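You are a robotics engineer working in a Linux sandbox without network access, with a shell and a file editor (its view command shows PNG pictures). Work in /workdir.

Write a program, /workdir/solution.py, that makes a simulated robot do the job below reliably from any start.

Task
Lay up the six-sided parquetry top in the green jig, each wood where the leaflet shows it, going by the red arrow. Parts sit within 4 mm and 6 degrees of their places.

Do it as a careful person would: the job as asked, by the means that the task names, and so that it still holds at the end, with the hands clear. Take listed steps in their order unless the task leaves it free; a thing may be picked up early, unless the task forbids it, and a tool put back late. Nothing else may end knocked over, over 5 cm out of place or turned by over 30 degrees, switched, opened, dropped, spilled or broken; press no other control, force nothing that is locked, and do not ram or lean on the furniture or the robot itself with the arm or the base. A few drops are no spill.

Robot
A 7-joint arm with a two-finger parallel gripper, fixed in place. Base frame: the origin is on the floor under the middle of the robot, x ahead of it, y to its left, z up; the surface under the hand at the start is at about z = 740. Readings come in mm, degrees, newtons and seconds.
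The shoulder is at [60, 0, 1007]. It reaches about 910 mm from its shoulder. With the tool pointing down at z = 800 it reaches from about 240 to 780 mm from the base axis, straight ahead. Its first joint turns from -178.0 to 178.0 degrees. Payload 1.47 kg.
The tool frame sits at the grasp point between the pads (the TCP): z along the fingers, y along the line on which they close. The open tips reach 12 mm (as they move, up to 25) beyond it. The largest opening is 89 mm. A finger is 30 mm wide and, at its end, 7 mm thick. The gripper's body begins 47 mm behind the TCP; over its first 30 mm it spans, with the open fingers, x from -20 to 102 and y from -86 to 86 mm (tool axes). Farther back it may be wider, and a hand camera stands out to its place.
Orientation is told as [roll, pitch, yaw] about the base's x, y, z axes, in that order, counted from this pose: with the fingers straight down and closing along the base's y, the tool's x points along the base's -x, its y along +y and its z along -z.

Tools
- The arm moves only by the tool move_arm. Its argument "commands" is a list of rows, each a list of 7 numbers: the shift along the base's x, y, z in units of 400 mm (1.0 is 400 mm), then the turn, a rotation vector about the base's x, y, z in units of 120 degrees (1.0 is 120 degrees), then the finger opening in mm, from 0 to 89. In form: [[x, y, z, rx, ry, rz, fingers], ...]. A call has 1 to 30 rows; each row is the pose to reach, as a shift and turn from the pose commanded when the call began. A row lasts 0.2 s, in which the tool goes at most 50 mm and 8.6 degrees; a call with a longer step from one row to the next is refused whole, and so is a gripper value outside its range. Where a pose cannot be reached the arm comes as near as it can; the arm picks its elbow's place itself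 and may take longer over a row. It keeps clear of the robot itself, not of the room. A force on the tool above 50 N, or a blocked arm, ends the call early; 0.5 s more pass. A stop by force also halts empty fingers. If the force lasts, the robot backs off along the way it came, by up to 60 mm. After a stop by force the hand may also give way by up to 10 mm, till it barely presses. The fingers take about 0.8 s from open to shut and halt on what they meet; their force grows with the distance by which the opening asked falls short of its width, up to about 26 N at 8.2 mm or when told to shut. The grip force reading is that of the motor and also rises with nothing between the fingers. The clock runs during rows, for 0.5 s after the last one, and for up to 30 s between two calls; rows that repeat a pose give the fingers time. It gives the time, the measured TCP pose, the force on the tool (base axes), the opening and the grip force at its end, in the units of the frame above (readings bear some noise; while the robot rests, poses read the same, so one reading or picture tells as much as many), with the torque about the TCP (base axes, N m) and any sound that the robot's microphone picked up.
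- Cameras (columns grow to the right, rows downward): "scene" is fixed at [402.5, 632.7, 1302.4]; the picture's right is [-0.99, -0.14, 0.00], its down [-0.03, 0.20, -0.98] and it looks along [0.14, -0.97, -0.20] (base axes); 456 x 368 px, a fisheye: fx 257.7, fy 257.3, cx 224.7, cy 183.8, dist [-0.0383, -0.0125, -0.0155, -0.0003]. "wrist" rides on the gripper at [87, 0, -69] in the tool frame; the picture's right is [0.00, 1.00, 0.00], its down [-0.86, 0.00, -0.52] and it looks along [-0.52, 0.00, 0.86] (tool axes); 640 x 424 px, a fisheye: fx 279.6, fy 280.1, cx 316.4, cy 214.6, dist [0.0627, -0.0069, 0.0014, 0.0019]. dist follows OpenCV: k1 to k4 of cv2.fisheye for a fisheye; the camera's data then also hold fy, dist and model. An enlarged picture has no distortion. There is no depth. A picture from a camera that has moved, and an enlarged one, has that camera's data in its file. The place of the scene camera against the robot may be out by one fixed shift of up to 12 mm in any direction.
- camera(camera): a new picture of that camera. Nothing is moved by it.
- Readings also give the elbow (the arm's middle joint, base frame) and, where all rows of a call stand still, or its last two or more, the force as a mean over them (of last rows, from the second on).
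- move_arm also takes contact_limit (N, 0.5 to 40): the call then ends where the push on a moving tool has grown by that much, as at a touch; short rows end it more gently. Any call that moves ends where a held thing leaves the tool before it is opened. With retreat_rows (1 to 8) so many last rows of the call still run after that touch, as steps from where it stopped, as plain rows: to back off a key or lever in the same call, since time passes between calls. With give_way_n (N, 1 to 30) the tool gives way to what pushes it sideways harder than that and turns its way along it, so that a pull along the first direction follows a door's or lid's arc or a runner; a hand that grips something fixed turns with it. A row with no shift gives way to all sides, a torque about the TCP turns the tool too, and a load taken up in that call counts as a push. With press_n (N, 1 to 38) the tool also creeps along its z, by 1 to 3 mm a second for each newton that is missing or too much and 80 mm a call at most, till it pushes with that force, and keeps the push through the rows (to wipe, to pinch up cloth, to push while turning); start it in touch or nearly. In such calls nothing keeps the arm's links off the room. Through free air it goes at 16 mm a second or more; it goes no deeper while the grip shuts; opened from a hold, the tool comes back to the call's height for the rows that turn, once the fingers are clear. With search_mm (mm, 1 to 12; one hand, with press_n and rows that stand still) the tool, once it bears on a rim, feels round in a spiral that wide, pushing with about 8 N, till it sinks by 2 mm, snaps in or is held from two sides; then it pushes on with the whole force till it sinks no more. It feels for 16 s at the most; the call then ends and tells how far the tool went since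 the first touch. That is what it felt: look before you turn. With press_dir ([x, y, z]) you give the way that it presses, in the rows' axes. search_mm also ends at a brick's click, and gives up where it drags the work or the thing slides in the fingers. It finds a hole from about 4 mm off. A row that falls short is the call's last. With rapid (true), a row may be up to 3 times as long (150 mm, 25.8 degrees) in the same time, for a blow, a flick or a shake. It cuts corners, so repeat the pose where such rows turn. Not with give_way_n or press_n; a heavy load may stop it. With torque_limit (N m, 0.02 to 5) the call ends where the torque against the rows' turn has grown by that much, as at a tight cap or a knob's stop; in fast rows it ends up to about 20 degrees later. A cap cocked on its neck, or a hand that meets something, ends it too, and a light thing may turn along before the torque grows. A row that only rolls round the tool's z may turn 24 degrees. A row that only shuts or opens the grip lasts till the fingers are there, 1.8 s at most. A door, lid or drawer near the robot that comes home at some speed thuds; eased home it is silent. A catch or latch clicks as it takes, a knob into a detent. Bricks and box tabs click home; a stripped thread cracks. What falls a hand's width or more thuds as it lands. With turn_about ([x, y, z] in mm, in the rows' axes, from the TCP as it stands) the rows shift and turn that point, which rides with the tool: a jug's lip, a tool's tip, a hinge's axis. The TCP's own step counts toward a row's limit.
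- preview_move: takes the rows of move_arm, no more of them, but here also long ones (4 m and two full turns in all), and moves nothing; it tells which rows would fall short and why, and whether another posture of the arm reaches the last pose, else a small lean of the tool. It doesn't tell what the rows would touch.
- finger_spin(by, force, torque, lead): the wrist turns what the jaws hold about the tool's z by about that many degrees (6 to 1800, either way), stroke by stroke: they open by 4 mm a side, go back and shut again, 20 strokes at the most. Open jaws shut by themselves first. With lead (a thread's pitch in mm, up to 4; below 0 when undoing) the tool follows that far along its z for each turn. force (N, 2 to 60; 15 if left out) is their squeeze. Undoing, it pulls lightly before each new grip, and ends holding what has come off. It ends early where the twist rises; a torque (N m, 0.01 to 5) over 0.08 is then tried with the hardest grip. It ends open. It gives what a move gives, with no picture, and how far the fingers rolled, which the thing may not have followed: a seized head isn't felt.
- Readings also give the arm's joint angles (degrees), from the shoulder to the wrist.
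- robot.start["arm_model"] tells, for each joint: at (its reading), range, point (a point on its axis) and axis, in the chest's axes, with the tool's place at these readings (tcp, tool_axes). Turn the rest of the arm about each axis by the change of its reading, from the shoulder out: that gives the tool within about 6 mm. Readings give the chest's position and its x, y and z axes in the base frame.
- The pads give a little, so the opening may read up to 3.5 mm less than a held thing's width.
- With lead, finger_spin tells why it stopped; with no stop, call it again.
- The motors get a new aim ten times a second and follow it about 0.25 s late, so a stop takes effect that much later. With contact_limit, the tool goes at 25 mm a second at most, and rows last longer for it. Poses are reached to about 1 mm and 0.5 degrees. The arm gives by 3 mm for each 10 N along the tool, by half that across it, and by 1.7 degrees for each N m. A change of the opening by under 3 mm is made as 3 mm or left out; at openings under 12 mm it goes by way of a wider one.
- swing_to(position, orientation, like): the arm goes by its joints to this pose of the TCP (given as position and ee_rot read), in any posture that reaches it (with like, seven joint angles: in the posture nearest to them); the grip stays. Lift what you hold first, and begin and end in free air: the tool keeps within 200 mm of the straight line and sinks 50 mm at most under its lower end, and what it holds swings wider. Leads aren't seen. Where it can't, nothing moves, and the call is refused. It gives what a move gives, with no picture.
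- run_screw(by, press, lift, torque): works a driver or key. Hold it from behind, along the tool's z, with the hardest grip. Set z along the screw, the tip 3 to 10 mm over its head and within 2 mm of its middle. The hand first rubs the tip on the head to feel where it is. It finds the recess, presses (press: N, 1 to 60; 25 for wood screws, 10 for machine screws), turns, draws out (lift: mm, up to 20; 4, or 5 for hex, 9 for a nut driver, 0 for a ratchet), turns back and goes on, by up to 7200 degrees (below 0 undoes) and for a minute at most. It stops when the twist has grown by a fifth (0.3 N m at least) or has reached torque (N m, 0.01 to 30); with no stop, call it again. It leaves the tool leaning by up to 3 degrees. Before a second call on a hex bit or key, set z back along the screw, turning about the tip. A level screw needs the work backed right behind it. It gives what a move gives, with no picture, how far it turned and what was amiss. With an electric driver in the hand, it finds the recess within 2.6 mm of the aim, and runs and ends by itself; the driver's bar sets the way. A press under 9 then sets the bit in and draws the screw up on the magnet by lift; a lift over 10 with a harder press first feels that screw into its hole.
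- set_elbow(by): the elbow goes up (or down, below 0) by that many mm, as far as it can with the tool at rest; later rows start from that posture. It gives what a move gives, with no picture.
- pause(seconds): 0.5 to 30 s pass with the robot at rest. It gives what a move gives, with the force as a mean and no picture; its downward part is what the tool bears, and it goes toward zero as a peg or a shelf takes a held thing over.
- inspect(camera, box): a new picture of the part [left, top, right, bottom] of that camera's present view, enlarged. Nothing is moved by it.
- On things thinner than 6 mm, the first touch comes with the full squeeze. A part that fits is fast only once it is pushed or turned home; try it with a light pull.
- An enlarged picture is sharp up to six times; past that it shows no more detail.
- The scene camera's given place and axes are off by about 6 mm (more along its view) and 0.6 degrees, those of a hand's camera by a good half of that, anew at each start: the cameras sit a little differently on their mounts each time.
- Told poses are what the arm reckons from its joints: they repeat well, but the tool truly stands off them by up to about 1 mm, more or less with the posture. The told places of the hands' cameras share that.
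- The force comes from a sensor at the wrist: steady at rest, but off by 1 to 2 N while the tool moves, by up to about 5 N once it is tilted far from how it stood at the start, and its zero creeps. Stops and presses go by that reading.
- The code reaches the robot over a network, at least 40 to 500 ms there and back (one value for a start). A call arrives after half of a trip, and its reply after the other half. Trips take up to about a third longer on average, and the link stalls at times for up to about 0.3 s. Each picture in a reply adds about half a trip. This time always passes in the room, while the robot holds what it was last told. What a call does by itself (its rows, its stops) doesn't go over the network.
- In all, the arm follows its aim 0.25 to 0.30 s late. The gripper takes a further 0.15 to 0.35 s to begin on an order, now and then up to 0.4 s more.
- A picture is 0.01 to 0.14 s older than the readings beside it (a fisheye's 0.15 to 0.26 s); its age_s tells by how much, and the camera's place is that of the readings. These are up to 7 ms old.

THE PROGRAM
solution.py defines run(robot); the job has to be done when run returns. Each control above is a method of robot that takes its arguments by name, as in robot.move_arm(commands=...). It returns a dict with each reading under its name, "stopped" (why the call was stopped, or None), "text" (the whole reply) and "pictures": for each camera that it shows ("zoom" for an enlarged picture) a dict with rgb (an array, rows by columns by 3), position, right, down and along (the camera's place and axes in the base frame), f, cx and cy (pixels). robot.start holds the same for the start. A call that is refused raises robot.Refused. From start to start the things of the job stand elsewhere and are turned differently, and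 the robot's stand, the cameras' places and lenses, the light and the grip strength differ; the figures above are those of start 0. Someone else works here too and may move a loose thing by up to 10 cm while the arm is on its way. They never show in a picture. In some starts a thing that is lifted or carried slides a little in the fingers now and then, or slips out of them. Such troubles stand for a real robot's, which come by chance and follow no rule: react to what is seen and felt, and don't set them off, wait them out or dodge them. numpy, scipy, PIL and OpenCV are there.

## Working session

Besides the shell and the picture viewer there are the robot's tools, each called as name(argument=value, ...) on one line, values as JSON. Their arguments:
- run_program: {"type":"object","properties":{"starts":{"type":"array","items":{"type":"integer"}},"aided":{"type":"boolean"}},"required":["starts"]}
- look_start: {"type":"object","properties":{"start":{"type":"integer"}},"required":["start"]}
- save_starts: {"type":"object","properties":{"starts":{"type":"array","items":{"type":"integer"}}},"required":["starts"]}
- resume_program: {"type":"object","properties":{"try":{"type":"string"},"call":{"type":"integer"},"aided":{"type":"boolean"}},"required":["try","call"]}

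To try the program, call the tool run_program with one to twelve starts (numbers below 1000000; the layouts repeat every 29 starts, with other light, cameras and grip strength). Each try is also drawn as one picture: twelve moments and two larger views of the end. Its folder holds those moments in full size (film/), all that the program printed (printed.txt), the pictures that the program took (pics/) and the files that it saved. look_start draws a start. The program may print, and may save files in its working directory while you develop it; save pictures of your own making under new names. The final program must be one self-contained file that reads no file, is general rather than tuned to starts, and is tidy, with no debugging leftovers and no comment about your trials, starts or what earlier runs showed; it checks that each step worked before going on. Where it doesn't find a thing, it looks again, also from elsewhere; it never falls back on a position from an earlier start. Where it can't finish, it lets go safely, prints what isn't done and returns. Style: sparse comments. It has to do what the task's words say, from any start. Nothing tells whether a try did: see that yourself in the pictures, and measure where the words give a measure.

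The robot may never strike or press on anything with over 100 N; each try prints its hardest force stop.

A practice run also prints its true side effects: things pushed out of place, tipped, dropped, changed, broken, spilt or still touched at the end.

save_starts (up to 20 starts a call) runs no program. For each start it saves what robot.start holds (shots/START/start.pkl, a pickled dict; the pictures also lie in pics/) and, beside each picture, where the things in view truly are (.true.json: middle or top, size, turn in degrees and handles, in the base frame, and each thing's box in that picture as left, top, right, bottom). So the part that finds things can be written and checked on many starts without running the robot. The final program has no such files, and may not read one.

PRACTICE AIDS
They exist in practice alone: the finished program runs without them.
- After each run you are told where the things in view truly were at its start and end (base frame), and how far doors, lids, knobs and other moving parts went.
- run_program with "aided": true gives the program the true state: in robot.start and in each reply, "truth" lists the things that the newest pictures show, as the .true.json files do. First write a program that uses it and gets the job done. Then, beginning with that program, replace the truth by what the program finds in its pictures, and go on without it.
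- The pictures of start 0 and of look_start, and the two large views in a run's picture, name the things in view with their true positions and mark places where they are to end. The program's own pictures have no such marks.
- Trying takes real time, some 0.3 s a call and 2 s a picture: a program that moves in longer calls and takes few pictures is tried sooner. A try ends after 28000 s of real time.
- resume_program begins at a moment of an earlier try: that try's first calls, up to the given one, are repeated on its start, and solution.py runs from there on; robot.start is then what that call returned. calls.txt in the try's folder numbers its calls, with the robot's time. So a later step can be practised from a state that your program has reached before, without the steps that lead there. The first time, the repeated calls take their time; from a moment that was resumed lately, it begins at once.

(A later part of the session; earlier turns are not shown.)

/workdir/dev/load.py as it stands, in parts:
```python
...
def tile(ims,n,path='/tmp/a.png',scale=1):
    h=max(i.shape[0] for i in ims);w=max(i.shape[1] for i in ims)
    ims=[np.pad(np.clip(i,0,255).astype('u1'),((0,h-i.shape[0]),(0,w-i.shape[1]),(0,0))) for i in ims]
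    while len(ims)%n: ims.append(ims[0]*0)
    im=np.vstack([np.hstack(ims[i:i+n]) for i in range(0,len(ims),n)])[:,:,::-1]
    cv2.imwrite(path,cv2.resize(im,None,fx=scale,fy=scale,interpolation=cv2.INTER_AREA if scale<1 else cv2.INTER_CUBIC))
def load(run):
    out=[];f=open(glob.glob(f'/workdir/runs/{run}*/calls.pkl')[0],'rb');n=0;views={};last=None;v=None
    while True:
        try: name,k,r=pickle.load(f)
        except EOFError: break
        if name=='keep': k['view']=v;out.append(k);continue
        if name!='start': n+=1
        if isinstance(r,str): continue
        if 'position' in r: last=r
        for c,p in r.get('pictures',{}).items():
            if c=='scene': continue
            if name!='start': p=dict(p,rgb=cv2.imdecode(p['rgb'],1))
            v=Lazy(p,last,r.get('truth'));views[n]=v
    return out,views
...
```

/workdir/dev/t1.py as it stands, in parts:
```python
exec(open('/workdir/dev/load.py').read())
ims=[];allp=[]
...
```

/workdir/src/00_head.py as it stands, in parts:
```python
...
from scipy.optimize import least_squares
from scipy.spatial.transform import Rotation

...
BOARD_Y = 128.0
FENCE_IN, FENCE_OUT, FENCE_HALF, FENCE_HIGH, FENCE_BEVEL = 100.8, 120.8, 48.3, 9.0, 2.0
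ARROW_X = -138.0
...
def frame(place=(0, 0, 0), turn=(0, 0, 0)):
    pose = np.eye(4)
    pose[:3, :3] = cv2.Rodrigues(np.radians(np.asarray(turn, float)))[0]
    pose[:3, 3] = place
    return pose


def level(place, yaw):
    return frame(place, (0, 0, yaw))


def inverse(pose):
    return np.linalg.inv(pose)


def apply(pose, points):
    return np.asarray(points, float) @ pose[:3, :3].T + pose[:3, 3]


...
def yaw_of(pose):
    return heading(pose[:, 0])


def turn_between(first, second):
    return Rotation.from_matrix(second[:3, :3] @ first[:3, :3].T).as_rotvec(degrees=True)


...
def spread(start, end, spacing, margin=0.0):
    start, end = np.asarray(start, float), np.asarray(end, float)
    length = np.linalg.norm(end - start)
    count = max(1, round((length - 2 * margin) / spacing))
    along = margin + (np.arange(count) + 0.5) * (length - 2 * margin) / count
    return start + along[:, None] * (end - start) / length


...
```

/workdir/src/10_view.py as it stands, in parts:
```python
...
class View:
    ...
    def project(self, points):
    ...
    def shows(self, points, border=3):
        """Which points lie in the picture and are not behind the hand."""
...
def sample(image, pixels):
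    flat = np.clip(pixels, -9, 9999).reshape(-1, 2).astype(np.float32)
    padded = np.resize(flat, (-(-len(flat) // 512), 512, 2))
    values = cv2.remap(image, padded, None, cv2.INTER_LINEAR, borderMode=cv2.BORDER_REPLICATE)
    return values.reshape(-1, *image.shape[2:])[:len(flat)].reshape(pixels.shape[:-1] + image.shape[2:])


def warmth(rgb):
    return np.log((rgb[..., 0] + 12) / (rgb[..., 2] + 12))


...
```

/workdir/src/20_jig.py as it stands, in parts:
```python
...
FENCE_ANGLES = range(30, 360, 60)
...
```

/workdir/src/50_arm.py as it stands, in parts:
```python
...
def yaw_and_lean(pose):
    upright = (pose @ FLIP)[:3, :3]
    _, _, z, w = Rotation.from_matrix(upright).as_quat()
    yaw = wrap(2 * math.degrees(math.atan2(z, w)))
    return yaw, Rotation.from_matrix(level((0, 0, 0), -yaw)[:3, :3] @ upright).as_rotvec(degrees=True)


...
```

run_program(starts=[25,13,16,19,1])

```text
start 25: the program ran to its end; ended at 59 s after 45 calls; force stops 0; side effects: none; picture: runs/007_start25/film.png
truly, at the start (base frame, mm): mitred border strip middle [418.0, 274.0, 750.0], turned 79.0 degrees; mitred border strip middle [701.0, 278.0, 750.0], turned 65.0 degrees; mitred border strip middle [329.0, 339.0, 750.0], turned 126.0 degrees; mitred border strip middle [644.0, -240.0, 750.0], turned -61.0 degrees; mitred border strip middle [647.0, -130.0, 750.0], turned -31.0 degrees; mitred border strip middle [549.0, -430.0, 750.0], turned -88.0 degrees; maple lozenge middle [726.0, 434.0, 750.0], turned -96.0 degrees; maple lozenge middle [639.0, -16.0, 750.0], turned -112.0 degrees; maple lozenge middle [348.0, -216.0, 750.0], turned 99.0 degrees; maple lozenge middle [370.0, 451.0, 750.0], turned 5.0 degrees; cherry lozenge middle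 [522.0, -279.0, 750.0], turned 158.0 degrees; cherry lozenge middle [275.0, -34.0, 750.0], turned 109.0 degrees; cherry lozenge middle [422.0, -312.0, 750.0], turned -85.0 degrees; cherry lozenge middle [667.0, 129.0, 750.0], turned 67.0 degrees; walnut lozenge middle [290.0, 228.0, 750.0], turned 40.0 degrees; walnut lozenge middle [309.0, -321.0, 750.0], turned 112.0 degrees
truly, at the end (base frame, mm): mitred border strip middle [418.0, 274.0, 750.0], turned 79.0 degrees; mitred border strip middle [701.0, 278.0, 750.0], turned 65.0 degrees; mitred border strip middle [329.0, 339.0, 750.0], turned 126.0 degrees; mitred border strip middle [644.0, -240.0, 750.0], turned -61.0 degrees; mitred border strip middle [647.0, -130.0, 750.0], turned -31.0 degrees; mitred border strip middle [549.0, -430.0, 750.0], turned -88.0 degrees; maple lozenge middle [726.0, 434.0, 750.0], turned -96.0 degrees; maple lozenge middle [639.0, -16.0, 750.0], turned -112.0 degrees; maple lozenge middle [348.0, -216.0, 750.0], turned 99.0 degrees; maple lozenge middle [370.0, 451.0, 750.0], turned 5.0 degrees; cherry lozenge middle [522.0, -279.0, 750.0], turned 158.0 degrees; cherry lozenge middle [275.0, -34.0, 750.0], turned 109.0 degrees; cherry lozenge middle [422.0, -312.0, 750.0], turned -85.0 degrees; cherry lozenge middle [667.0, 129.0, 750.0], turned 67.0 degrees; walnut lozenge middle [290.0, 228.0, 750.0], turned 40.0 degrees; walnut lozenge middle [309.0, -321.0, 750.0], turned 112.0 degrees

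start 13: the program ran to its end; ended at 65 s after 45 calls; force stops 0; side effects: none; picture: runs/007_start13/film.png
truly, at the start (base frame, mm): mitred border strip middle [80.0, 458.0, 750.0], turned 38.0 degrees; mitred border strip middle [424.0, 574.0, 750.0], turned 151.0 degrees; mitred border strip middle [259.0, 659.0, 750.0], turned -43.0 degrees; mitred border strip middle [613.0, 414.0, 750.0], turned 147.0 degrees; mitred border strip middle [572.0, 111.0, 750.0], turned 105.0 degrees; mitred border strip middle [681.0, 324.0, 750.0], turned -147.0 degrees; maple lozenge middle [-116.0, 674.0, 750.0], turned -104.0 degrees; maple lozenge middle [66.0, 669.0, 750.0], turned -132.0 degrees; maple lozenge middle [486.0, 54.0, 750.0], turned 65.0 degrees; maple lozenge middle [206.0, 595.0, 750.0], turned 172.0 degrees; cherry lozenge middle [527.0, 342.0, 750.0], turned -38.0 degrees; cherry lozenge middle [308.0, 177.0, 750.0], turned -87.0 degrees; cherry lozenge middle [435.0, 138.0, 750.0], turned 85.0 degrees; cherry lozenge middle [168.0, 810.0, 750.0], turned 47.0 degrees; walnut lozenge middle [216.0, 272.0, 750.0], turned -96.0 degrees; walnut lozenge middle [405.0, 340.0, 750.0], turned 61.0 degrees
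truly, at the end (base frame, mm): mitred border strip middle [80.0, 458.0, 750.0], turned 38.0 degrees; mitred border strip middle [424.0, 574.0, 750.0], turned 151.0 degrees; mitred border strip middle [259.0, 659.0, 750.0], turned -43.0 degrees; mitred border strip middle [613.0, 414.0, 750.0], turned 147.0 degrees; mitred border strip middle [572.0, 111.0, 750.0], turned 105.0 degrees; mitred border strip middle [681.0, 324.0, 750.0], turned -147.0 degrees; maple lozenge middle [-116.0, 674.0, 750.0], turned -104.0 degrees; maple lozenge middle [66.0, 669.0, 750.0], turned -132.0 degrees; maple lozenge middle [486.0, 54.0, 750.0], turned 65.0 degrees; maple lozenge middle [206.0, 595.0, 750.0], turned 172.0 degrees; cherry lozenge middle [527.0, 342.0, 750.0], turned -38.0 degrees; cherry lozenge middle [308.0, 177.0, 750.0], turned -87.0 degrees; cherry lozenge middle [435.0, 138.0, 750.0], turned 85.0 degrees; cherry lozenge middle [168.0, 810.0, 750.0], turned 47.0 degrees; walnut lozenge middle [216.0, 272.0, 750.0], turned -96.0 degrees; walnut lozenge middle [405.0, 340.0, 750.0], turned 61.0 degrees

start 16: the program ran to its end; ended at 62 s after 45 calls; force stops 0; side effects: none; picture: runs/007_start16/film.png
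truly, at the start (base frame, mm): mitred border strip middle [599.0, 339.0, 750.0], turned -122.0 degrees; mitred border strip middle [703.0, 442.0, 750.0], turned -116.0 degrees; mitred border strip middle [576.0, 536.0, 750.0], turned -42.0 degrees; mitred border strip middle [545.0, -102.0, 750.0], turned -81.0 degrees; mitred border strip middle [657.0, 87.0, 750.0], turned -85.0 degrees; mitred border strip middle [678.0, -362.0, 750.0], turned -36.0 degrees; maple lozenge middle [417.0, 386.0, 750.0], turned 160.0 degrees; maple lozenge middle [333.0, 262.0, 750.0], turned -118.0 degrees; maple lozenge middle [603.0, -257.0, 750.0], turned -162.0 degrees; maple lozenge middle [525.0, 439.0, 750.0], turned -6.0 degrees; cherry lozenge middle [437.0, -147.0, 750.0], turned -147.0 degrees; cherry lozenge middle [282.0, 143.0, 750.0], turned 22.0 degrees; cherry lozenge middle [410.0, -268.0, 750.0], turned 73.0 degrees; cherry lozenge middle [422.0, 499.0, 750.0], turned -64.0 degrees; walnut lozenge middle [271.0, 395.0, 750.0], turned 42.0 degrees; walnut lozenge middle [328.0, -101.0, 750.0], turned 121.0 degrees
truly, at the end (base frame, mm): mitred border strip middle [599.0, 339.0, 750.0], turned -122.0 degrees; mitred border strip middle [703.0, 442.0, 750.0], turned -116.0 degrees; mitred border strip middle [576.0, 536.0, 750.0], turned -42.0 degrees; mitred border strip middle [545.0, -102.0, 750.0], turned -81.0 degrees; mitred border strip middle [657.0, 87.0, 750.0], turned -85.0 degrees; mitred border strip middle [678.0, -362.0, 750.0], turned -36.0 degrees; maple lozenge middle [417.0, 386.0, 750.0], turned 160.0 degrees; maple lozenge middle [333.0, 262.0, 750.0], turned -118.0 degrees; maple lozenge middle [603.0, -257.0, 750.0], turned -162.0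 degrees; maple lozenge middle [525.0, 439.0, 750.0], turned -6.0 degrees; cherry lozenge middle [437.0, -147.0, 750.0], turned -147.0 degrees; cherry lozenge middle [282.0, 143.0, 750.0], turned 22.0 degrees; cherry lozenge middle [410.0, -268.0, 750.0], turned 73.0 degrees; cherry lozenge middle [422.0, 499.0, 750.0], turned -64.0 degrees; walnut lozenge middle [271.0, 395.0, 750.0], turned 42.0 degrees; walnut lozenge middle [328.0, -101.0, 750.0], turned 121.0 degrees

start 19: the program ran to its end; ended at 54 s after 45 calls; force stops 0; side effects: none; picture: runs/007_start19/film.png
truly, at the start (base frame, mm): mitred border strip middle [673.0, 304.0, 750.0], turned -93.0 degrees; mitred border strip middle [767.0, 348.0, 750.0], turned 63.0 degrees; mitred border strip middle [732.0, 525.0, 750.0], turned -29.0 degrees; mitred border strip middle [503.0, -130.0, 750.0], turned 101.0 degrees; mitred border strip middle [732.0, -158.0, 750.0], turned 158.0 degrees; mitred border strip middle [811.0, -284.0, 750.0], turned -65.0 degrees; maple lozenge middle [505.0, 446.0, 750.0], turned 34.0 degrees; maple lozenge middle [784.0, 91.0, 750.0], turned -63.0 degrees; maple lozenge middle [420.0, -164.0, 750.0], turned 74.0 degrees; maple lozenge middle [530.0, 307.0, 750.0], turned -43.0 degrees; cherry lozenge middle [602.0, -231.0, 750.0], turned -111.0 degrees; cherry lozenge middle [609.0, -70.0, 750.0], turned 112.0 degrees; cherry lozenge middle [413.0, -58.0, 750.0], turned 17.0 degrees; cherry lozenge middle [403.0, 319.0, 750.0], turned 72.0 degrees; walnut lozenge middle [619.0, 431.0, 750.0], turned -16.0 degrees; walnut lozenge middle [746.0, -13.0, 750.0], turned 121.0 degrees
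truly, at the end (base frame, mm): mitred border strip middle [673.0, 304.0, 750.0], turned -93.0 degrees; mitred border strip middle [767.0, 348.0, 750.0], turned 63.0 degrees; mitred border strip middle [732.0, 525.0, 750.0], turned -29.0 degrees; mitred border strip middle [503.0, -130.0, 750.0], turned 101.0 degrees; mitred border strip middle [732.0, -158.0, 750.0], turned 158.0 degrees; mitred border strip middle [811.0, -284.0, 750.0], turned -65.0 degrees; maple lozenge middle [505.0, 446.0, 750.0], turned 34.0 degrees; maple lozenge middle [784.0, 91.0, 750.0], turned -63.0 degrees; maple lozenge middle [420.0, -164.0, 750.0], turned 74.0 degrees; maple lozenge middle [530.0, 307.0, 750.0], turned -43.0 degrees; cherry lozenge middle [602.0, -231.0, 750.0], turned -111.0 degrees; cherry lozenge middle [609.0, -70.0, 750.0], turned 112.0 degrees; cherry lozenge middle [413.0, -58.0, 750.0], turned 17.0 degrees; cherry lozenge middle [403.0, 319.0, 750.0], turned 72.0 degrees; walnut lozenge middle [619.0, 431.0, 750.0], turned -16.0 degrees; walnut lozenge middle [746.0, -13.0, 750.0], turned 121.0 degrees

start 1: the program ran to its end; ended at 51 s after 45 calls; force stops 0; side effects: none; picture: runs/007_start1/film.png
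truly, at the start (base frame, mm): mitred border strip middle [664.0, 164.0, 750.0], turned 81.0 degrees; mitred border strip middle [659.0, 323.0, 750.0], turned -20.0 degrees; mitred border strip middle [522.0, 322.0, 750.0], turned 135.0 degrees; mitred border strip middle [559.0, -174.0, 750.0], turned -35.0 degrees; mitred border strip middle [656.0, -159.0, 750.0], turned 73.0 degrees; mitred border strip middle [748.0, -247.0, 750.0], turned -130.0 degrees; maple lozenge middle [326.0, 495.0, 750.0], turned -170.0 degrees; maple lozenge middle [519.0, 449.0, 750.0], turned -13.0 degrees; maple lozenge middle [549.0, -306.0, 750.0], turned 65.0 degrees; maple lozenge middle [640.0, 426.0, 750.0], turned 69.0 degrees; cherry lozenge middle [545.0, -433.0, 750.0], turned 156.0 degrees; cherry lozenge middle [335.0, -166.0, 750.0], turned 62.0 degrees; cherry lozenge middle [411.0, -381.0, 750.0], turned 18.0 degrees; cherry lozenge middle [385.0, 214.0, 750.0], turned -116.0 degrees; walnut lozenge middle [376.0, 329.0, 750.0], turned -160.0 degrees; walnut lozenge middle [657.0, 31.0, 750.0], turned 82.0 degrees
truly, at the end (base frame, mm): mitred border strip middle [664.0, 164.0, 750.0], turned 81.0 degrees; mitred border strip middle [659.0, 323.0, 750.0], turned -20.0 degrees; mitred border strip middle [522.0, 322.0, 750.0], turned 135.0 degrees; mitred border strip middle [559.0, -174.0, 750.0], turned -35.0 degrees; mitred border strip middle [656.0, -159.0, 750.0], turned 73.0 degrees; mitred border strip middle [748.0, -247.0, 750.0], turned -130.0 degrees; maple lozenge middle [326.0, 495.0, 750.0], turned -170.0 degrees; maple lozenge middle [519.0, 449.0, 750.0], turned -13.0 degrees; maple lozenge middle [549.0, -306.0, 750.0], turned 65.0 degrees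; maple lozenge middle [640.0, 426.0, 750.0], turned 69.0 degrees; cherry lozenge middle [545.0, -433.0, 750.0], turned 156.0 degrees; cherry lozenge middle [335.0, -166.0, 750.0], turned 62.0 degrees; cherry lozenge middle [411.0, -381.0, 750.0], turned 18.0 degrees; cherry lozenge middle [385.0, 214.0, 750.0], turned -116.0 degrees; walnut lozenge middle [376.0, 329.0, 750.0], turned -160.0 degrees; walnut lozenge middle [657.0, 31.0, 750.0], turned 82.0 degrees
```

```bash
cd /workdir; sed -i 's/^from scipy.spatial.transform import Rotation/from scipy.spatial import ConvexHull\nfrom scipy.spatial.transform import Rotation/' src/00_head.py
cat > src/15_edges.py <<'EOF'
class Solid:
    """A convex body, as its faces and as points along its edges."""

    def __init__(self, corners):
        self.corners = np.array(corners, float)
        self.faces = np.unique(ConvexHull(self.corners).equations.round(5) + 0.0, axis=0)
        on_face = abs(self.above(self.corners)) < 0.01
        points, ways, sides = [], [], []
        for pair in itertools.combinations(range(len(self.faces)), 2):
            ends = self.corners[on_face[:, pair].all(1)]
            if len(ends) == 2 and np.linalg.norm(ends[1] - ends[0]) > 12:
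                along = spread(ends[0], ends[1], 2.5, margin=2.0)
                points += list(along)
                ways += [(ends[1] - ends[0]) / np.linalg.norm(ends[1] - ends[0])] * len(along)
                sides += [pair] * len(along)
        self.points, self.ways, self.sides = np.array(points), np.array(ways), np.array(sides)

    def above(self, points):
        return points @ self.faces[:, :3].T + self.faces[:, 3]

    def edges(self, eye, facing):
        """Edge points at which so many faces are turned to the eye: 1 on the outline, 2 on creases."""
        chosen = (self.above(eye) > 0)[self.sides].sum(1) == facing
        points, ways = self.points[chosen], self.ways[chosen]
        outward = np.einsum("ij,ij->i", np.cross(points - eye, ways), points - self.corners.mean(0))
        return points, ways * np.sign(outward)[:, None]

    def hides(self, eye, points, grow=1.0):
        start, end = self.above(eye) - grow, self.above(points) - grow
        change = np.where(abs(end - start) < 1e-9, 1e-9, end - start)
        enter = np.where(change < 0, -start / change, 0.0).max(-1)
        leave = np.where(change > 0, -start / change, 1.0).min(-1)
        return enter < np.minimum(leave, 1.0)


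class Match:
    """Where a picture shows the given edge points of a body, sought within reach (mm)."""

    def __init__(self, view, pose, points, ways, reach, warm_inside=False):
        self.view, self.points = view, points
        world = apply(pose, points)
        pixels = view.project(world)
        along = view.project(apply(pose, points + 0.1 * ways)) - pixels
        along /= np.linalg.norm(along, axis=1, keepdims=True) + 1e-12
        self.normals = along[:, ::-1] * (-1, 1)
        self.scale = view.focal[0] / np.linalg.norm(world - view.eye, axis=1)
        limit = np.maximum(reach * self.scale, 2.0)
        steps = np.arange(-math.ceil(limit.max(initial=0)) - 2, math.ceil(limit.max(initial=0)) + 2.1, 0.5)
        spots = pixels[:, None] + steps[:, None] * self.normals[:, None]
        profile = sum(sample(view.rgb, spots + side * along[:, None]) for side in (-1.5, 0, 1.5)) / 3
        inner, outer, steps = profile[:, :-4], profile[:, 4:], steps[2:-2]
        contrast = np.linalg.norm(inner - outer, axis=2)
        relative = contrast / (30 + profile.mean((1, 2)))[:, None]
        warm = np.reshape(warm_inside, (-1, 1)) * (warmth(inner) - warmth(outer))
        merit = (relative + 3 * warm) * np.exp(-0.7 * (steps / limit[:, None]) ** 2)
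        peak = (contrast >= np.roll(contrast, 1, 1)) & (contrast > np.roll(contrast, -1, 1))
        merit = np.where(peak & (abs(steps) <= limit[:, None]), merit, 0.0)
        each, best = np.arange(len(points)), merit.argmax(1).clip(1, len(steps) - 2)
        before, at, after = (contrast[each, best + k] for k in (-1, 0, 1))
        offset = steps[best] + (0.25 * (after - before) / np.maximum(2 * at - before - after, 1e-6)).clip(-0.5, 0.5)
        self.found = pixels + offset[:, None] * self.normals
        self.weight = np.clip((merit[each, best] - 0.03) / 0.12, 0, 1)

    def errors(self, pose):
        """The distances (mm) between the edges found and those of the body at this pose."""
        pixels = self.view.project(apply(pose, self.points))
        return np.einsum("ij,ij->i", self.found - pixels, self.normals) / self.scale

    def agreement(self, pose, within):
        return float(np.sum((self.weight > 0.15) & (abs(self.errors(pose)) < within)) / max(len(self.points), 1))


EOF
cat > dev/t2.py <<'EOF'
exec(open('/workdir/dev/load.py').read())
def fence(d):
    i,o,h,z,b=d[:5]
    return Solid([(x,y,zz) for y in(-h,h) for x,zz in[(i,0),(i,z-b),(i+b,z),(o,z),(o,0)]])
D=np.array([100.8,120.8,48.3,9,2.,0])
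def morph(P,d0,d):
    P=P.copy()
    P[:,0]=np.interp(P[:,0],[d0[0],d0[0]+d0[4],d0[1]],[d[0],d[0]+d[4],d[1]]);P[:,1]*=d[2]/d0[2]
    P[:,2]=np.interp(P[:,2],[0,d0[3]-d0[4],d0[3]],[0,d[3]-d[4],d[3]]);return P
S=[]
for s in (25,13,16,19,1):
    K,_=load(f'007_start{s}/.'[:-2] if s!=1 else '007_start1/../007_start[1]/../007_start1'[:10]+'/../007_start1/../007_start1'[:0]) if False else (None,None)
import os
def load1(run):
    g=glob.glob; glob.glob=lambda p:[f'/workdir/runs/{run}/calls.pkl']; r=load(run); glob.glob=g; return r
for s in (25,13,16,19,1):
    K,_=load1(f'007_start{s}')
    S.append(dict(J=K[0]['J'],V=[k['view']() for k in K if k['tag']=='cal'],x=np.zeros(13)))
    for v in S[-1]['V']: v.f0=v.focal.copy()
def setp(s,x):
    for v in s['V']: v.pose=v.told@frame(x[:3],x[3:6]); v.focal=v.f0*(1+x[12]/100)
    return s['J']@frame(x[6:9],x[9:12])
def res(s,x,d):
    J=setp(s,x);out=[]
    for m,P,A in s['M']:
        Q=morph(P,D,d);c,sn=np.cos(A),np.sin(A)
        m.points=np.c_[c*Q[:,0]-sn*Q[:,1],sn*Q[:,0]+c*Q[:,1],Q[:,2]]
        out.append((m.errors(J)-d[5]/m.scale)*m.weight)
    return np.concatenate(out+[[x[12]*FW]])
FW=100
for it,reach in enumerate([10,5,3,2,2,2]):
    F=fence(D)
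    if it==5: FW=0
    for s in S:
        J=setp(s,s['x']);s['M']=[]
        for v in s['V']:
            Ps=[];Ws=[];As=[];Qs=[]
            for a in FENCE_ANGLES:
                T=level((0,0,0),a);P,W=F.edges(apply(inverse(J@T),v.eye),1);P,W=P[::3],W[::3];ok=v.shows(apply(J@T,P))
                Ps.append(P[ok]);Qs.append(apply(T,P[ok]));Ws.append(apply(T,W[ok]));As+=[np.radians(a)]*ok.sum()
            s['M'].append((Match(v,J,np.vstack(Qs),np.vstack(Ws),reach,True),np.vstack(Ps),np.array(As)))
        if it<3: s['x']=least_squares(lambda x:res(s,x,D),s['x'],loss='soft_l1',f_scale=reach/6).x
    if it>=3:
        r=least_squares(lambda x:np.concatenate([res(s,x[6+13*i:19+13*i],x[:6]) for i,s in enumerate(S)]+[[x[4]-2]]),np.concatenate([D]+[s['x'] for s in S]),loss='soft_l1',f_scale=.7,max_nfev=8)
        D=r.x[:6];print('D',D,r.fun.std())
        for i,s in enumerate(S): s['x']=r.x[6+13*i:19+13*i]; print(s['x'])
EOF
time python3 dev/t2.py; sed -i "s#glob.glob(f'/workdir/runs/{run}\*/calls.pkl')\[0\]#f'/workdir/runs/{run}/calls.pkl'#" dev/load.py
```

```text
D [100.31 119.4   48.73   9.05   1.99  -1.02] 0.5684671864111736
[-1.33  2.29  0.15 -0.38 -0.16  0.3  -8.09  1.09  0.48  0.04  0.01  0.03 -0.  ]
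[ 1.64 -0.38 -6.16  0.11 -0.43  0.12  1.54  4.57  0.46 -0.15  0.   -0.06  0.  ]
[ 2.78  2.16  1.66 -0.27 -0.56 -0.16 -6.7   0.73  0.53 -0.02 -0.1   0.   -0.08]
[-1.77 -0.17 -4.47 -0.03 -0.11  0.58  0.39 -1.38 -0.02  0.    0.09 -0.26  0.08]
[ 2.85  3.4   3.23  0.36  0.21  0.08 -4.02 -6.08  0.27  0.06 -0.4  -0.17 -0.  ]
D [100.05 118.18  48.02   7.99   1.98   0.09] 0.4012040170842561
[-1.37  1.95  2.02 -0.43 -0.15  0.3  -7.98  1.03  0.64  0.04  0.06  0.03 -0.  ]
[ 1.52 -0.97 -4.59  0.01 -0.42  0.12  1.54  4.4   0.86 -0.05  0.01 -0.06  0.  ]
[ 2.66  1.47  3.59 -0.39 -0.55 -0.15 -6.64  0.78  0.62 -0.05 -0.06  0.01 -0.07]
[-1.73 -0.28 -2.58 -0.04 -0.11  0.57  0.41 -1.36  0.5  -0.02  0.13 -0.25 -0.09]
[ 3.22  3.68  4.07  0.37  0.18  0.09 -4.27 -6.41  1.45  0.16 -0.47 -0.17 -0.  ]
D [100.06 118.23  48.05   8.06   1.99  -0.05] 0.3627275323035241
[-1.36  2.01  1.91 -0.42 -0.15  0.3  -8.    1.03  0.66  0.05  0.05  0.03  0.01]
[ 1.56 -1.06 -4.92 -0.   -0.42  0.11  1.54  4.39  0.65 -0.03  0.01 -0.05  0.24]
[ 2.64  1.83  3.11 -0.32 -0.54 -0.16 -6.66  0.77  0.6  -0.04 -0.07  0.01  0.19]
[-1.71 -0.49 -2.52 -0.08 -0.12  0.57  0.41 -1.36  0.55 -0.02  0.15 -0.25 -0.21]
[ 3.51  3.65  4.07  0.34  0.16  0.07 -4.39 -6.68  1.29  0.2  -0.41 -0.17  0.09]
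real	0m5.984s
user	0m9.237s
sys	0m0.236s
```

```bash
cd /workdir; sed -i 's/= 100.8, 120.8, 48.3, 9.0, 2.0/= 100.2, 118.3, 48.1, 8.0, 2.0/' src/00_head.py
cat >> src/20_jig.py <<'EOF'
FENCES = [Solid(apply(level((0, 0, 0), angle),
                      [(x, y, z) for y in (-FENCE_HALF, FENCE_HALF)
                       for x, z in ((FENCE_IN, 0), (FENCE_IN, FENCE_HIGH - FENCE_BEVEL),
                                    (FENCE_IN + FENCE_BEVEL, FENCE_HIGH), (FENCE_OUT, FENCE_HIGH), (FENCE_OUT, 0))]))
          for angle in FENCE_ANGLES]


def in_sight(view, points, parts=()):
    seen = view.shows(points)
    for part in parts:
        seen &= ~part.hides(view.eye, points)
    return seen


def match_fences(view, jig, reach, parts=()):
    eye = apply(inverse(jig), view.eye)
    points, ways = (np.vstack(column) for column in zip(*(fence.edges(eye, 1) for fence in FENCES)))
    seen = in_sight(view, apply(jig, points), parts)
    return Match(view, jig, points[seen], ways[seen], reach, warm_inside=True)


def calibrate(views, jig):
    """The camera mount's error and the jig's pose that best explain the views, and how well they do."""
    def arrange(x):
        for view in views:
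            view.pose = view.told @ frame(x[:3], x[3:6])
        return jig @ level(x[6:9], x[9])

    def residuals(x, matches):
        pose = arrange(x)
        return np.concatenate([m.errors(pose) * m.weight for m in matches] + [x[:3] / 10, x[3:6]])

    x = np.zeros(10)
    for reach in (10, 6, 3, 2):
        matches = [match_fences(view, arrange(x), reach) for view in views]
        x = least_squares(residuals, x, args=(matches,), loss="soft_l1", f_scale=reach / 4).x
    pose = arrange(x)
    return frame(x[:3], x[3:6]), pose, np.mean([m.agreement(pose, 1.5) for m in matches])


EOF
cat > dev/t3.py <<'EOF'
exec(open('/workdir/dev/load.py').read())
ims=[];C={}
for s in (25,13,16,19,1):
    K,_=load(f'007_start{s}')
    V=[k['view']() for k in K if k['tag']=='cal']
    M,J,q=calibrate(V,K[0]['J']);print(s,M[:3,3],J[:3,3],round(yaw_of(J),2),q);C[s]=(M,J)
    if s in(1,25):
      for v in V+[k['view'](M) for k in K if k['tag']=='calf']:
        m=match_fences(v,J,2);r=least_squares(lambda x:m.errors(J@frame(x[:3],x[3:]))*m.weight,np.zeros(6),loss='soft_l1',f_scale=.2);print('  ',r.x,np.median(abs(r.fun)).round(2))
    sv=[k['view'](M) for k in K if k['tag']=='survey']
    if s in(25,1): ims+=[[k['view'](M) for k in K if k['tag']=='leaff'][0].rgb,sv[0].rgb,sv[4].rgb]
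pickle.dump(C,open('/workdir/dev/cal007.pkl','wb'))
tile(ims,3)
EOF
python3 dev/t3.py
```

```text
25 [-1.4   2.02  1.8 ] [474.26  50.97 748.66] 0.02 0.9973240798135717
   [-0.11  0.12  0.01  0.03  0.03  0.01] 0.06
   [ 0.04  0.16  0.09  0.06 -0.01  0.03] 0.08
   [ 0.11  0.08 -0.09 -0.07  0.04  0.  ] 0.08
   [ 0.11 -0.29 -0.03  0.15  0.01  0.05] 0.06
   [ 0.12 -0.16  0.12  0.04 -0.02  0.01] 0.06
   [-0.11 -0.06  0.09 -0.04 -0.06 -0.  ] 0.07
   [ 0.03  0.02  0.12 -0.1   0.03  0.03] 0.06
   [ 0.04  0.32  0.04 -0.03  0.02  0.03] 0.07
   [-0.13 -0.1  -0.06  0.12  0.04 -0.06] 0.08
   [ 0.11 -0.11 -0.19  0.06  0.1  -0.03] 0.08
   [ 0.04  0.1   0.08 -0.02  0.08  0.01] 0.07
   [ 0.4   0.73  0.82  0.   -0.05 -0.01] 0.1
   [ 0.29  0.56  0.11  0.04 -0.02  0.03] 0.09
   [ 0.11  0.2   0.07  0.07 -0.04 -0.05] 0.09
13 [ 1.61 -0.94 -4.79] [301.3  442.57 748.84] 44.93 0.9943151054029109
16 [2.67 1.91 3.17] [476.2  100.74 748.76] -0.0 0.9952125696845162
19 [-1.7  -0.63 -2.85] [575.3  100.72 748.34] -0.25 0.9984630215180176
1 [3.14 3.38 4.4 ] [476.81  50.52 749.01] -0.13 0.8044467120529641
   [-0.31  0.04 -0.43  0.14 -0.1   0.04] 0.03
   [-0.39 -0.58  0.16  0.13 -0.17  0.03] 0.04
   [ 0.16  0.17 -0.17  0.04 -0.12  0.01] 0.04
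   [ 0.2  -0.5  -0.17  0.14 -0.21  0.09] 0.04
   [-0.48 -0.3  -0.61  0.17 -0.22  0.04] 0.05
   [-0.06 -0.65  1.51  0.1  -0.35 -0.07] 0.26
   [-0.01  0.42 -0.51  0.11 -0.59 -0.18] 0.1
   [ 0.33  0.35  0.33 -0.17 -0.11  0.07] 0.04
   [-0.94  0.33  0.25  0.14 -0.42 -0.07] 0.15
   [-0.05 -1.44  0.24  1.14 -0.45 -0.01] 0.21
   [-0.97  0.16 -0.05 -0.42 -0.6  -0.36] 0.15
   [ 0.46  0.7   0.26  0.13 -0.12  0.03] 0.08
   [-0.15 -0.25  0.16  0.1  -0.15  0.03] 0.06
   [-0.15 -0.34 -0.87  0.12 -0.3  -0.08] 0.09
```

View /tmp/a.png

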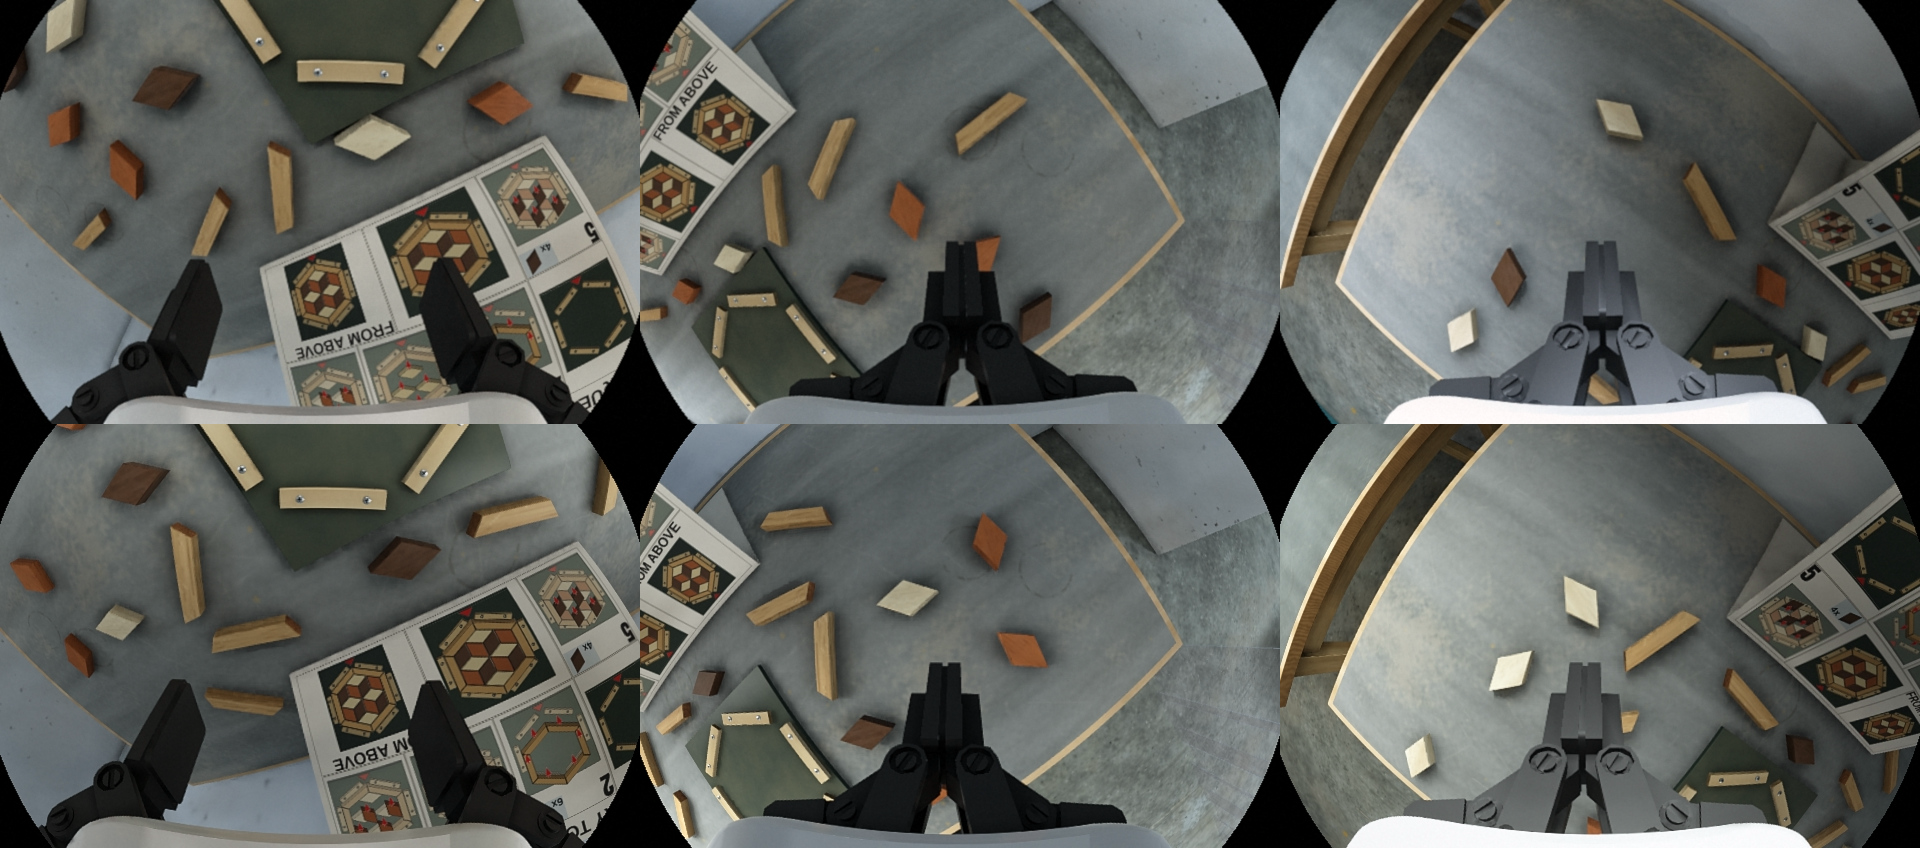

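```bash
cd /workdir; cat >> dev/load.py <<'EOF'
def draw(v,ms=(),k=1):
    im=np.ascontiguousarray(cv2.resize(v.rgb,None,fx=k,fy=k).clip(0,255).astype('u1'))
    for m,pose in ms:
        for a,b,w in zip(v.project(apply(pose,m.points)),m.found,m.weight):
            cv2.circle(im,tuple(int(round(((x+.5)*k-.5)*8)) for x in b),9,(255,0,0) if w>.15 else (255,0,255),-1,cv2.LINE_AA,3)
            cv2.circle(im,tuple(int(round(((x+.5)*k-.5)*8)) for x in a),6,(0,255,0),-1,cv2.LINE_AA,3)
    return im
EOF
cat > dev/t3.py <<'EOF'
exec(open('/workdir/dev/load.py').read())
C=pickle.load(open('/workdir/dev/cal007.pkl','rb'))
K,_=load(f'007_start1');M,J=C[1]
V=[k['view'](M) for k in K if k['tag']=='cal']
print([round(match_fences(v,J,2).agreement(J,1.5),2) for v in V])
tile([draw(v,[(match_fences(v,J,2),J)]) for v in (V[1],V[5],V[9])],3)
EOF
python3 dev/t3.py
```

```text
[1.0, 1.0, 1.0, 1.0, 0.98, 0.54, 0.62, 0.57, 0.77, 0.59, 0.65]
```

View /tmp/a.png

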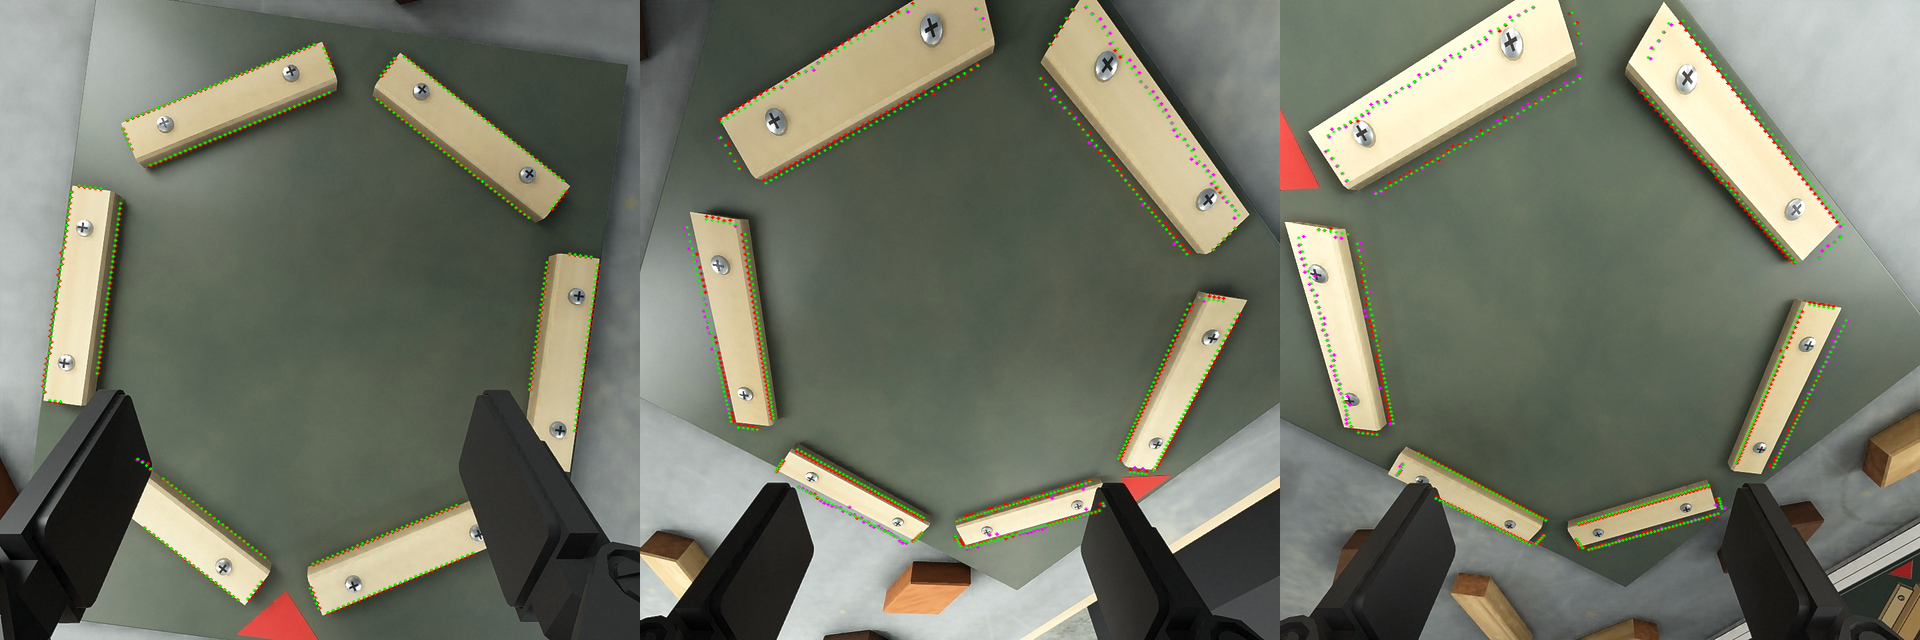

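```bash
cd /workdir; sed -n 16,28p runs/007_start1/log.txt | cut -c1-170; cat > dev/t3.py <<'EOF'
exec(open('/workdir/dev/load.py').read())
K,_=load(f'007_start1')
for k in K:
  if k['tag']=='cal':
    v=k['view']();print(k['n'],v.rgb.shape,k['view'].p['age_s'],(inverse(v.tool)@v.told)[:3,3], round(yaw_and_lean(v.tool)[0],1))
EOF
python3 dev/t3.py
```

```text
    15 inspect [128, 9, 503, 307] 
    16 camera  
    17 move_arm 10  16.4 [469.3, 70.7, 849.8] [0.2, 0.1, 127.9] F [0.1, 0.2, -0.4] T [-0.04, 0.01, 0.01] w 88.7 0.0 q [10, 0, -1, 138, 0, 42, 62] 
    18 inspect [129, 9, 503, 307] 
    19 move_arm 10  19.1 [487.2, 73.6, 849.5] [-0.1, 0.1, 67.6] F [0.1, 0.1, -0.1] T [-0.03, 0.01, 0.0] w 88.7 0.0 q [11, 3, -1, 134, 0, 42, 122] 
    20 inspect [130, 9, 504, 307] 
    21 move_arm 6  21.0 [495.4, 93.9, 843.9] [0.0, 30.9, 67.9] F [0.8, -0.7, -0.7] T [0.04, 0.12, -0.08] w 88.7 0.1 q [22, 21, 0, 111, -23, 72, 147] 
    22 inspect [148, 44, 485, 381] 
    23 move_arm 24  26.5 [476.7, 44.9, 848.8] [0.0, 2.3, -126.0] F [-0.1, 0.0, -0.2] T [0.0, -0.01, 0.0] w 88.7 0.0 q [15, 0, -9, 139, 3, 40, -50] 
    24 move_arm 3  27.6 [475.8, 40.4, 849.4] [0.0, 0.1, -112.4] F [0.1, 0.3, 0.0] T [-0.04, 0.01, 0.01] w 88.7 0.0 q [15, 1, -9, 138, 0, 42, -62] 
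    25 inspect [129, 9, 503, 308] 
    26 move_arm 10  30.3 [493.1, 44.2, 850.0] [0.0, -0.2, -52.2] F [0.3, 0.0, -0.3] T [-0.01, 0.04, 0.0] w 88.7 0.0 q [13, 4, -7, 134, 0, 42, -122] 
    27 inspect [128, 9, 503, 306] 
5 (640, 640, 3) 0.207 [ 86.84   1.43 -69.23] -172.3
8 (640, 640, 3) 0.204 [ 86.64   1.23 -69.2 ] -172.3
11 (640, 640, 3) 0.189 [ 87.13   1.06 -69.06] -172.3
13 (640, 640, 3) 0.22 [ 87.06   1.46 -68.98] -172.2
15 (640, 640, 3) 0.217 [ 86.85   1.13 -69.05] -172.3
18 (640, 640, 3) 0.216 [ 88.06   0.9  -68.84] 127.9
20 (640, 640, 3) 0.216 [ 88.58  -0.67 -68.84] 67.6
22 (640, 640, 3) 0.193 [ 88.52  -0.34 -68.11] 67.9
25 (640, 640, 3) 0.196 [ 85.92   0.33 -68.55] -112.4
27 (640, 640, 3) 0.206 [ 86.17  -0.94 -68.8 ] -52.2
29 (640, 640, 3) 0.203 [ 86.42  -0.88 -69.37] -52.1
```

```bash
cd /workdir; cat > dev/t3.py <<'EOF'
exec(open('/workdir/dev/load.py').read())
C=pickle.load(open('/workdir/dev/cal007.pkl','rb'))
for s in (1,25):
  K,_=load(f'007_start{s}');M,J=C[s];J=level((475,50.5,748.6),0);R0=None
  for k in K:
    if k['tag']=='cal':
      v=k['view'](M);T=inverse(v.tool)@v.told;R0=T if R0 is None else R0
      J2=J
      for reach in (10,6,3,2):
        m=match_fences(v,J2,reach);r=least_squares(lambda x:m.errors(J2@frame(x[:3],x[3:]))*m.weight,np.zeros(6),loss='soft_l1',f_scale=reach/6);J2=J2@frame(r.x[:3],r.x[3:])
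      true=J@inverse(J2)@v.pose;U=inverse(v.tool)@true
      print(k['n'],round(yaw_and_lean(v.tool)[0]),'told',T[:3,3],turn_between(R0,T),'seen',U[:3,3],turn_between(R0,U),round(m.agreement(J2,.5),2))
EOF
python3 dev/t3.py
```

```text
5 -172 told [ 86.84   1.43 -69.23] [0. 0. 0.] seen [ 80.98   3.71 -67.65] [-0.28  0.15 -0.2 ] 1.0
8 -172 told [ 86.64   1.23 -69.2 ] [ 0.    0.04 -0.  ] seen [ 80.61   3.35 -67.04] [-0.24  0.1  -0.2 ] 0.99
11 -172 told [ 87.13   1.06 -69.06] [-0.06 -0.01  0.01] seen [ 80.77   4.08 -67.48] [-0.22  0.14 -0.16] 0.98
13 -172 told [ 87.06   1.46 -68.98] [-0.01 -0.01  0.06] seen [ 80.76   3.26 -67.05] [-0.32  0.04 -0.1 ] 0.97
15 -172 told [ 86.85   1.13 -69.05] [-0.08  0.    0.09] seen [ 81.     3.35 -67.01] [-0.41  0.06 -0.06] 0.98
18 128 told [ 88.06   0.9  -68.84] [-0.01  0.05 -0.  ] seen [ 80.44   3.18 -67.06] [-0.21  0.05 -0.16] 0.97
20 68 told [ 88.58  -0.67 -68.84] [-0.05 -0.09 -0.  ] seen [ 80.29   3.71 -66.89] [-0.27 -0.1  -0.14] 1.0
22 68 told [ 88.52  -0.34 -68.11] [-0.02 -0.08  0.04] seen [ 79.96   3.85 -67.35] [-0.24 -0.04 -0.1 ] 0.99
25 -112 told [ 85.92   0.33 -68.55] [-0.05  0.02  0.06] seen [ 80.98   3.86 -67.08] [-0.34  0.05 -0.16] 0.99
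27 -52 told [ 86.17  -0.94 -68.8 ] [-0.07 -0.02  0.04] seen [ 80.68   4.43 -67.07] [-0.34 -0.02 -0.21] 0.99
29 -52 told [ 86.42  -0.88 -69.37] [-0.02 -0.04  0.06] seen [ 80.43   4.51 -66.95] [-0.3   0.01 -0.16] 0.98
5 -173 told [ 86.3   -1.16 -69.63] [0. 0. 0.] seen [ 84.14  -2.07 -68.77] [-0.08 -0.39  0.34] 1.0
8 -173 told [ 86.35  -0.83 -69.56] [ 0.02  0.07 -0.01] seen [ 84.19  -1.7  -68.61] [-0.08 -0.36  0.35] 1.0
11 -173 told [ 86.24  -0.58 -69.28] [-0.08  0.02  0.08] seen [ 83.71  -0.9  -68.54] [-0.04 -0.34  0.48] 0.97
13 -173 told [ 86.29  -0.33 -69.6 ] [ 0.07  0.02 -0.01] seen [ 84.09  -2.13 -68.49] [-0.12 -0.4   0.3 ] 0.99
15 -173 told [ 86.36  -0.67 -69.35] [-0.03  0.01  0.01] seen [ 84.38  -1.76 -68.63] [-0.1  -0.44  0.37] 0.98
18 127 told [ 85.8    0.05 -69.25] [-0.07  0.03  0.03] seen [ 84.26  -1.8  -68.49] [-0.12 -0.48  0.38] 0.96
20 67 told [ 86.26   0.7  -69.45] [-0.09  0.02 -0.05] seen [ 84.11  -1.51 -68.64] [-0.13 -0.51  0.33] 0.97
22 67 told [ 86.06   0.81 -69.51] [-0.1  -0.04  0.02] seen [ 83.83  -1.54 -68.65] [-0.15 -0.49  0.4 ] 1.0
25 -113 told [ 87.07  -1.08 -69.3 ] [-0.01  0.04  0.05] seen [ 84.73  -1.82 -68.69] [-0.12 -0.48  0.34] 0.98
27 -53 told [ 87.9   -0.14 -68.89] [-0.09  0.   -0.02] seen [ 84.96  -1.37 -68.39] [-0.16 -0.54  0.31] 0.98
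29 -53 told [ 87.46   0.11 -68.83] [0.02 0.02 0.  ] seen [ 84.06  -1.35 -68.63] [-0.09 -0.43  0.33] 0.99
```

```bash
cd /workdir; cat > dev/t3.py <<'EOF'
exec(open('/workdir/dev/load.py').read())
for s in (25,13,16,19,1):
  K,VV=load(f'007_start{s}');J=K[0]['J'];ms=[]
  v0=VV[0]();T0=inverse(v0.tool)@v0.told
  for k in K:
    if k['tag']=='cal':
      v=k['view']();J2=J
      for reach in (14,10,6,3,2):
        m=match_fences(v,J2,reach);r=least_squares(lambda x:np.r_[m.errors(J2@frame(x[:3],x[3:]))*m.weight,x[3:5]*reach*2],np.zeros(6),loss='soft_l1',f_scale=reach/2);J2=J2@frame(r.x[:3],r.x[3:])
      ms.append(m)
      if m.agreement(J2,.6)<.9: print('poor',m.agreement(J2,.6))
  for mode in 'ABC':
    def f(x):
      for m in ms:
        v=m.view;P=v.told.copy()
        if mode=='A': P[:3,3]=v.tool[:3,3]-P[:3,:3]@inverse(T0)[:3,3]
        if mode=='C': P=v.tool@T0
        v.pose=P@frame(x[:3],x[3:6])
      return np.concatenate([m.errors(J@level(x[6:9],x[9]))*m.weight for m in ms])
    r=least_squares(f,np.zeros(10),loss='soft_l1',f_scale=.5);Jx=J@level(r.x[6:9],r.x[9])
    print(s,mode,r.x[:6],Jx[:3,3],round(yaw_of(Jx),2),np.median(abs(r.fun)).round(3),(inverse(ms[0].view.tool)@ms[0].view.pose)[:3,3])
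EOF
python3 dev/t3.py
```

```text
25 A [-2.47  2.58  1.91 -0.43 -0.09  0.3 ] [474.85  50.19 748.87] 0.05 0.126 [ 84.16  -1.59 -68.93]
25 B [-1.39  2.02  1.79 -0.42 -0.15  0.3 ] [474.26  50.97 748.66] 0.02 0.132 [ 83.64  -2.55 -69.14]
25 C [-2.25  2.49  1.93 -0.46 -0.15  0.38] [474.87  50.15 748.89] -0.01 0.148 [ 84.17  -1.45 -68.93]
13 A [ 0.65 -1.26 -5.24  0.05 -0.41  0.13] [300.97 441.84 749.12] 44.92 0.177 [ 90.06   1.4  -73.19]
13 B [ 1.61 -0.92 -4.8   0.02 -0.43  0.11] [301.3  442.57 748.84] 44.93 0.154 [ 90.78   1.39 -72.46]
13 C [ 0.79 -0.97 -5.36  0.14 -0.44  0.2 ] [300.89 441.83 749.25] 44.86 0.21 [ 90.     1.61 -73.28]
16 A [ 2.03  1.48  2.92 -0.28 -0.51 -0.2 ] [475.32 100.24 748.77] 0.05 0.147 [ 83.27   2.34 -67.63]
16 B [ 2.67  1.93  3.16 -0.3  -0.55 -0.16] [476.2  100.74 748.76] -0.01 0.169 [ 84.35   2.26 -67.17]
16 C [ 1.7   1.48  2.76 -0.25 -0.39 -0.2 ] [475.2  100.41 748.89] 0.05 0.17 [ 83.4    2.24 -67.7 ]
19 A [-2.56 -0.93 -3.49 -0.09 -0.08  0.5 ] [574.57 100.02 748.73] -0.18 0.142 [ 88.85  -2.   -71.59]
19 B [-1.7  -0.63 -2.85 -0.11 -0.12  0.57] [575.3  100.72 748.34] -0.25 0.2 [ 89.52  -2.17 -70.66]
19 C [-2.7  -1.41 -3.42 -0.25 -0.03  0.57] [574.77 100.23 748.74] -0.18 0.167 [ 88.97  -2.   -71.6 ]
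poor 0.2908366533864542
poor 0.3159090909090909
poor 0.34860557768924305
poor 0.22121896162528218
1 A [4.72 4.62 4.52 0.18 0.27 0.05] [475.67  50.82 748.67] -0.06 0.355 [ 81.12   3.54 -67.31]
1 B [3.7  4.47 4.54 0.2  0.25 0.03] [475.5   49.5  748.69] -0.05 0.416 [ 80.67   5.14 -67.66]
1 C [4.75 4.86 4.43 0.27 0.29 0.06] [475.55  50.8  748.78] -0.08 0.38 [ 81.07   3.62 -67.38]
```

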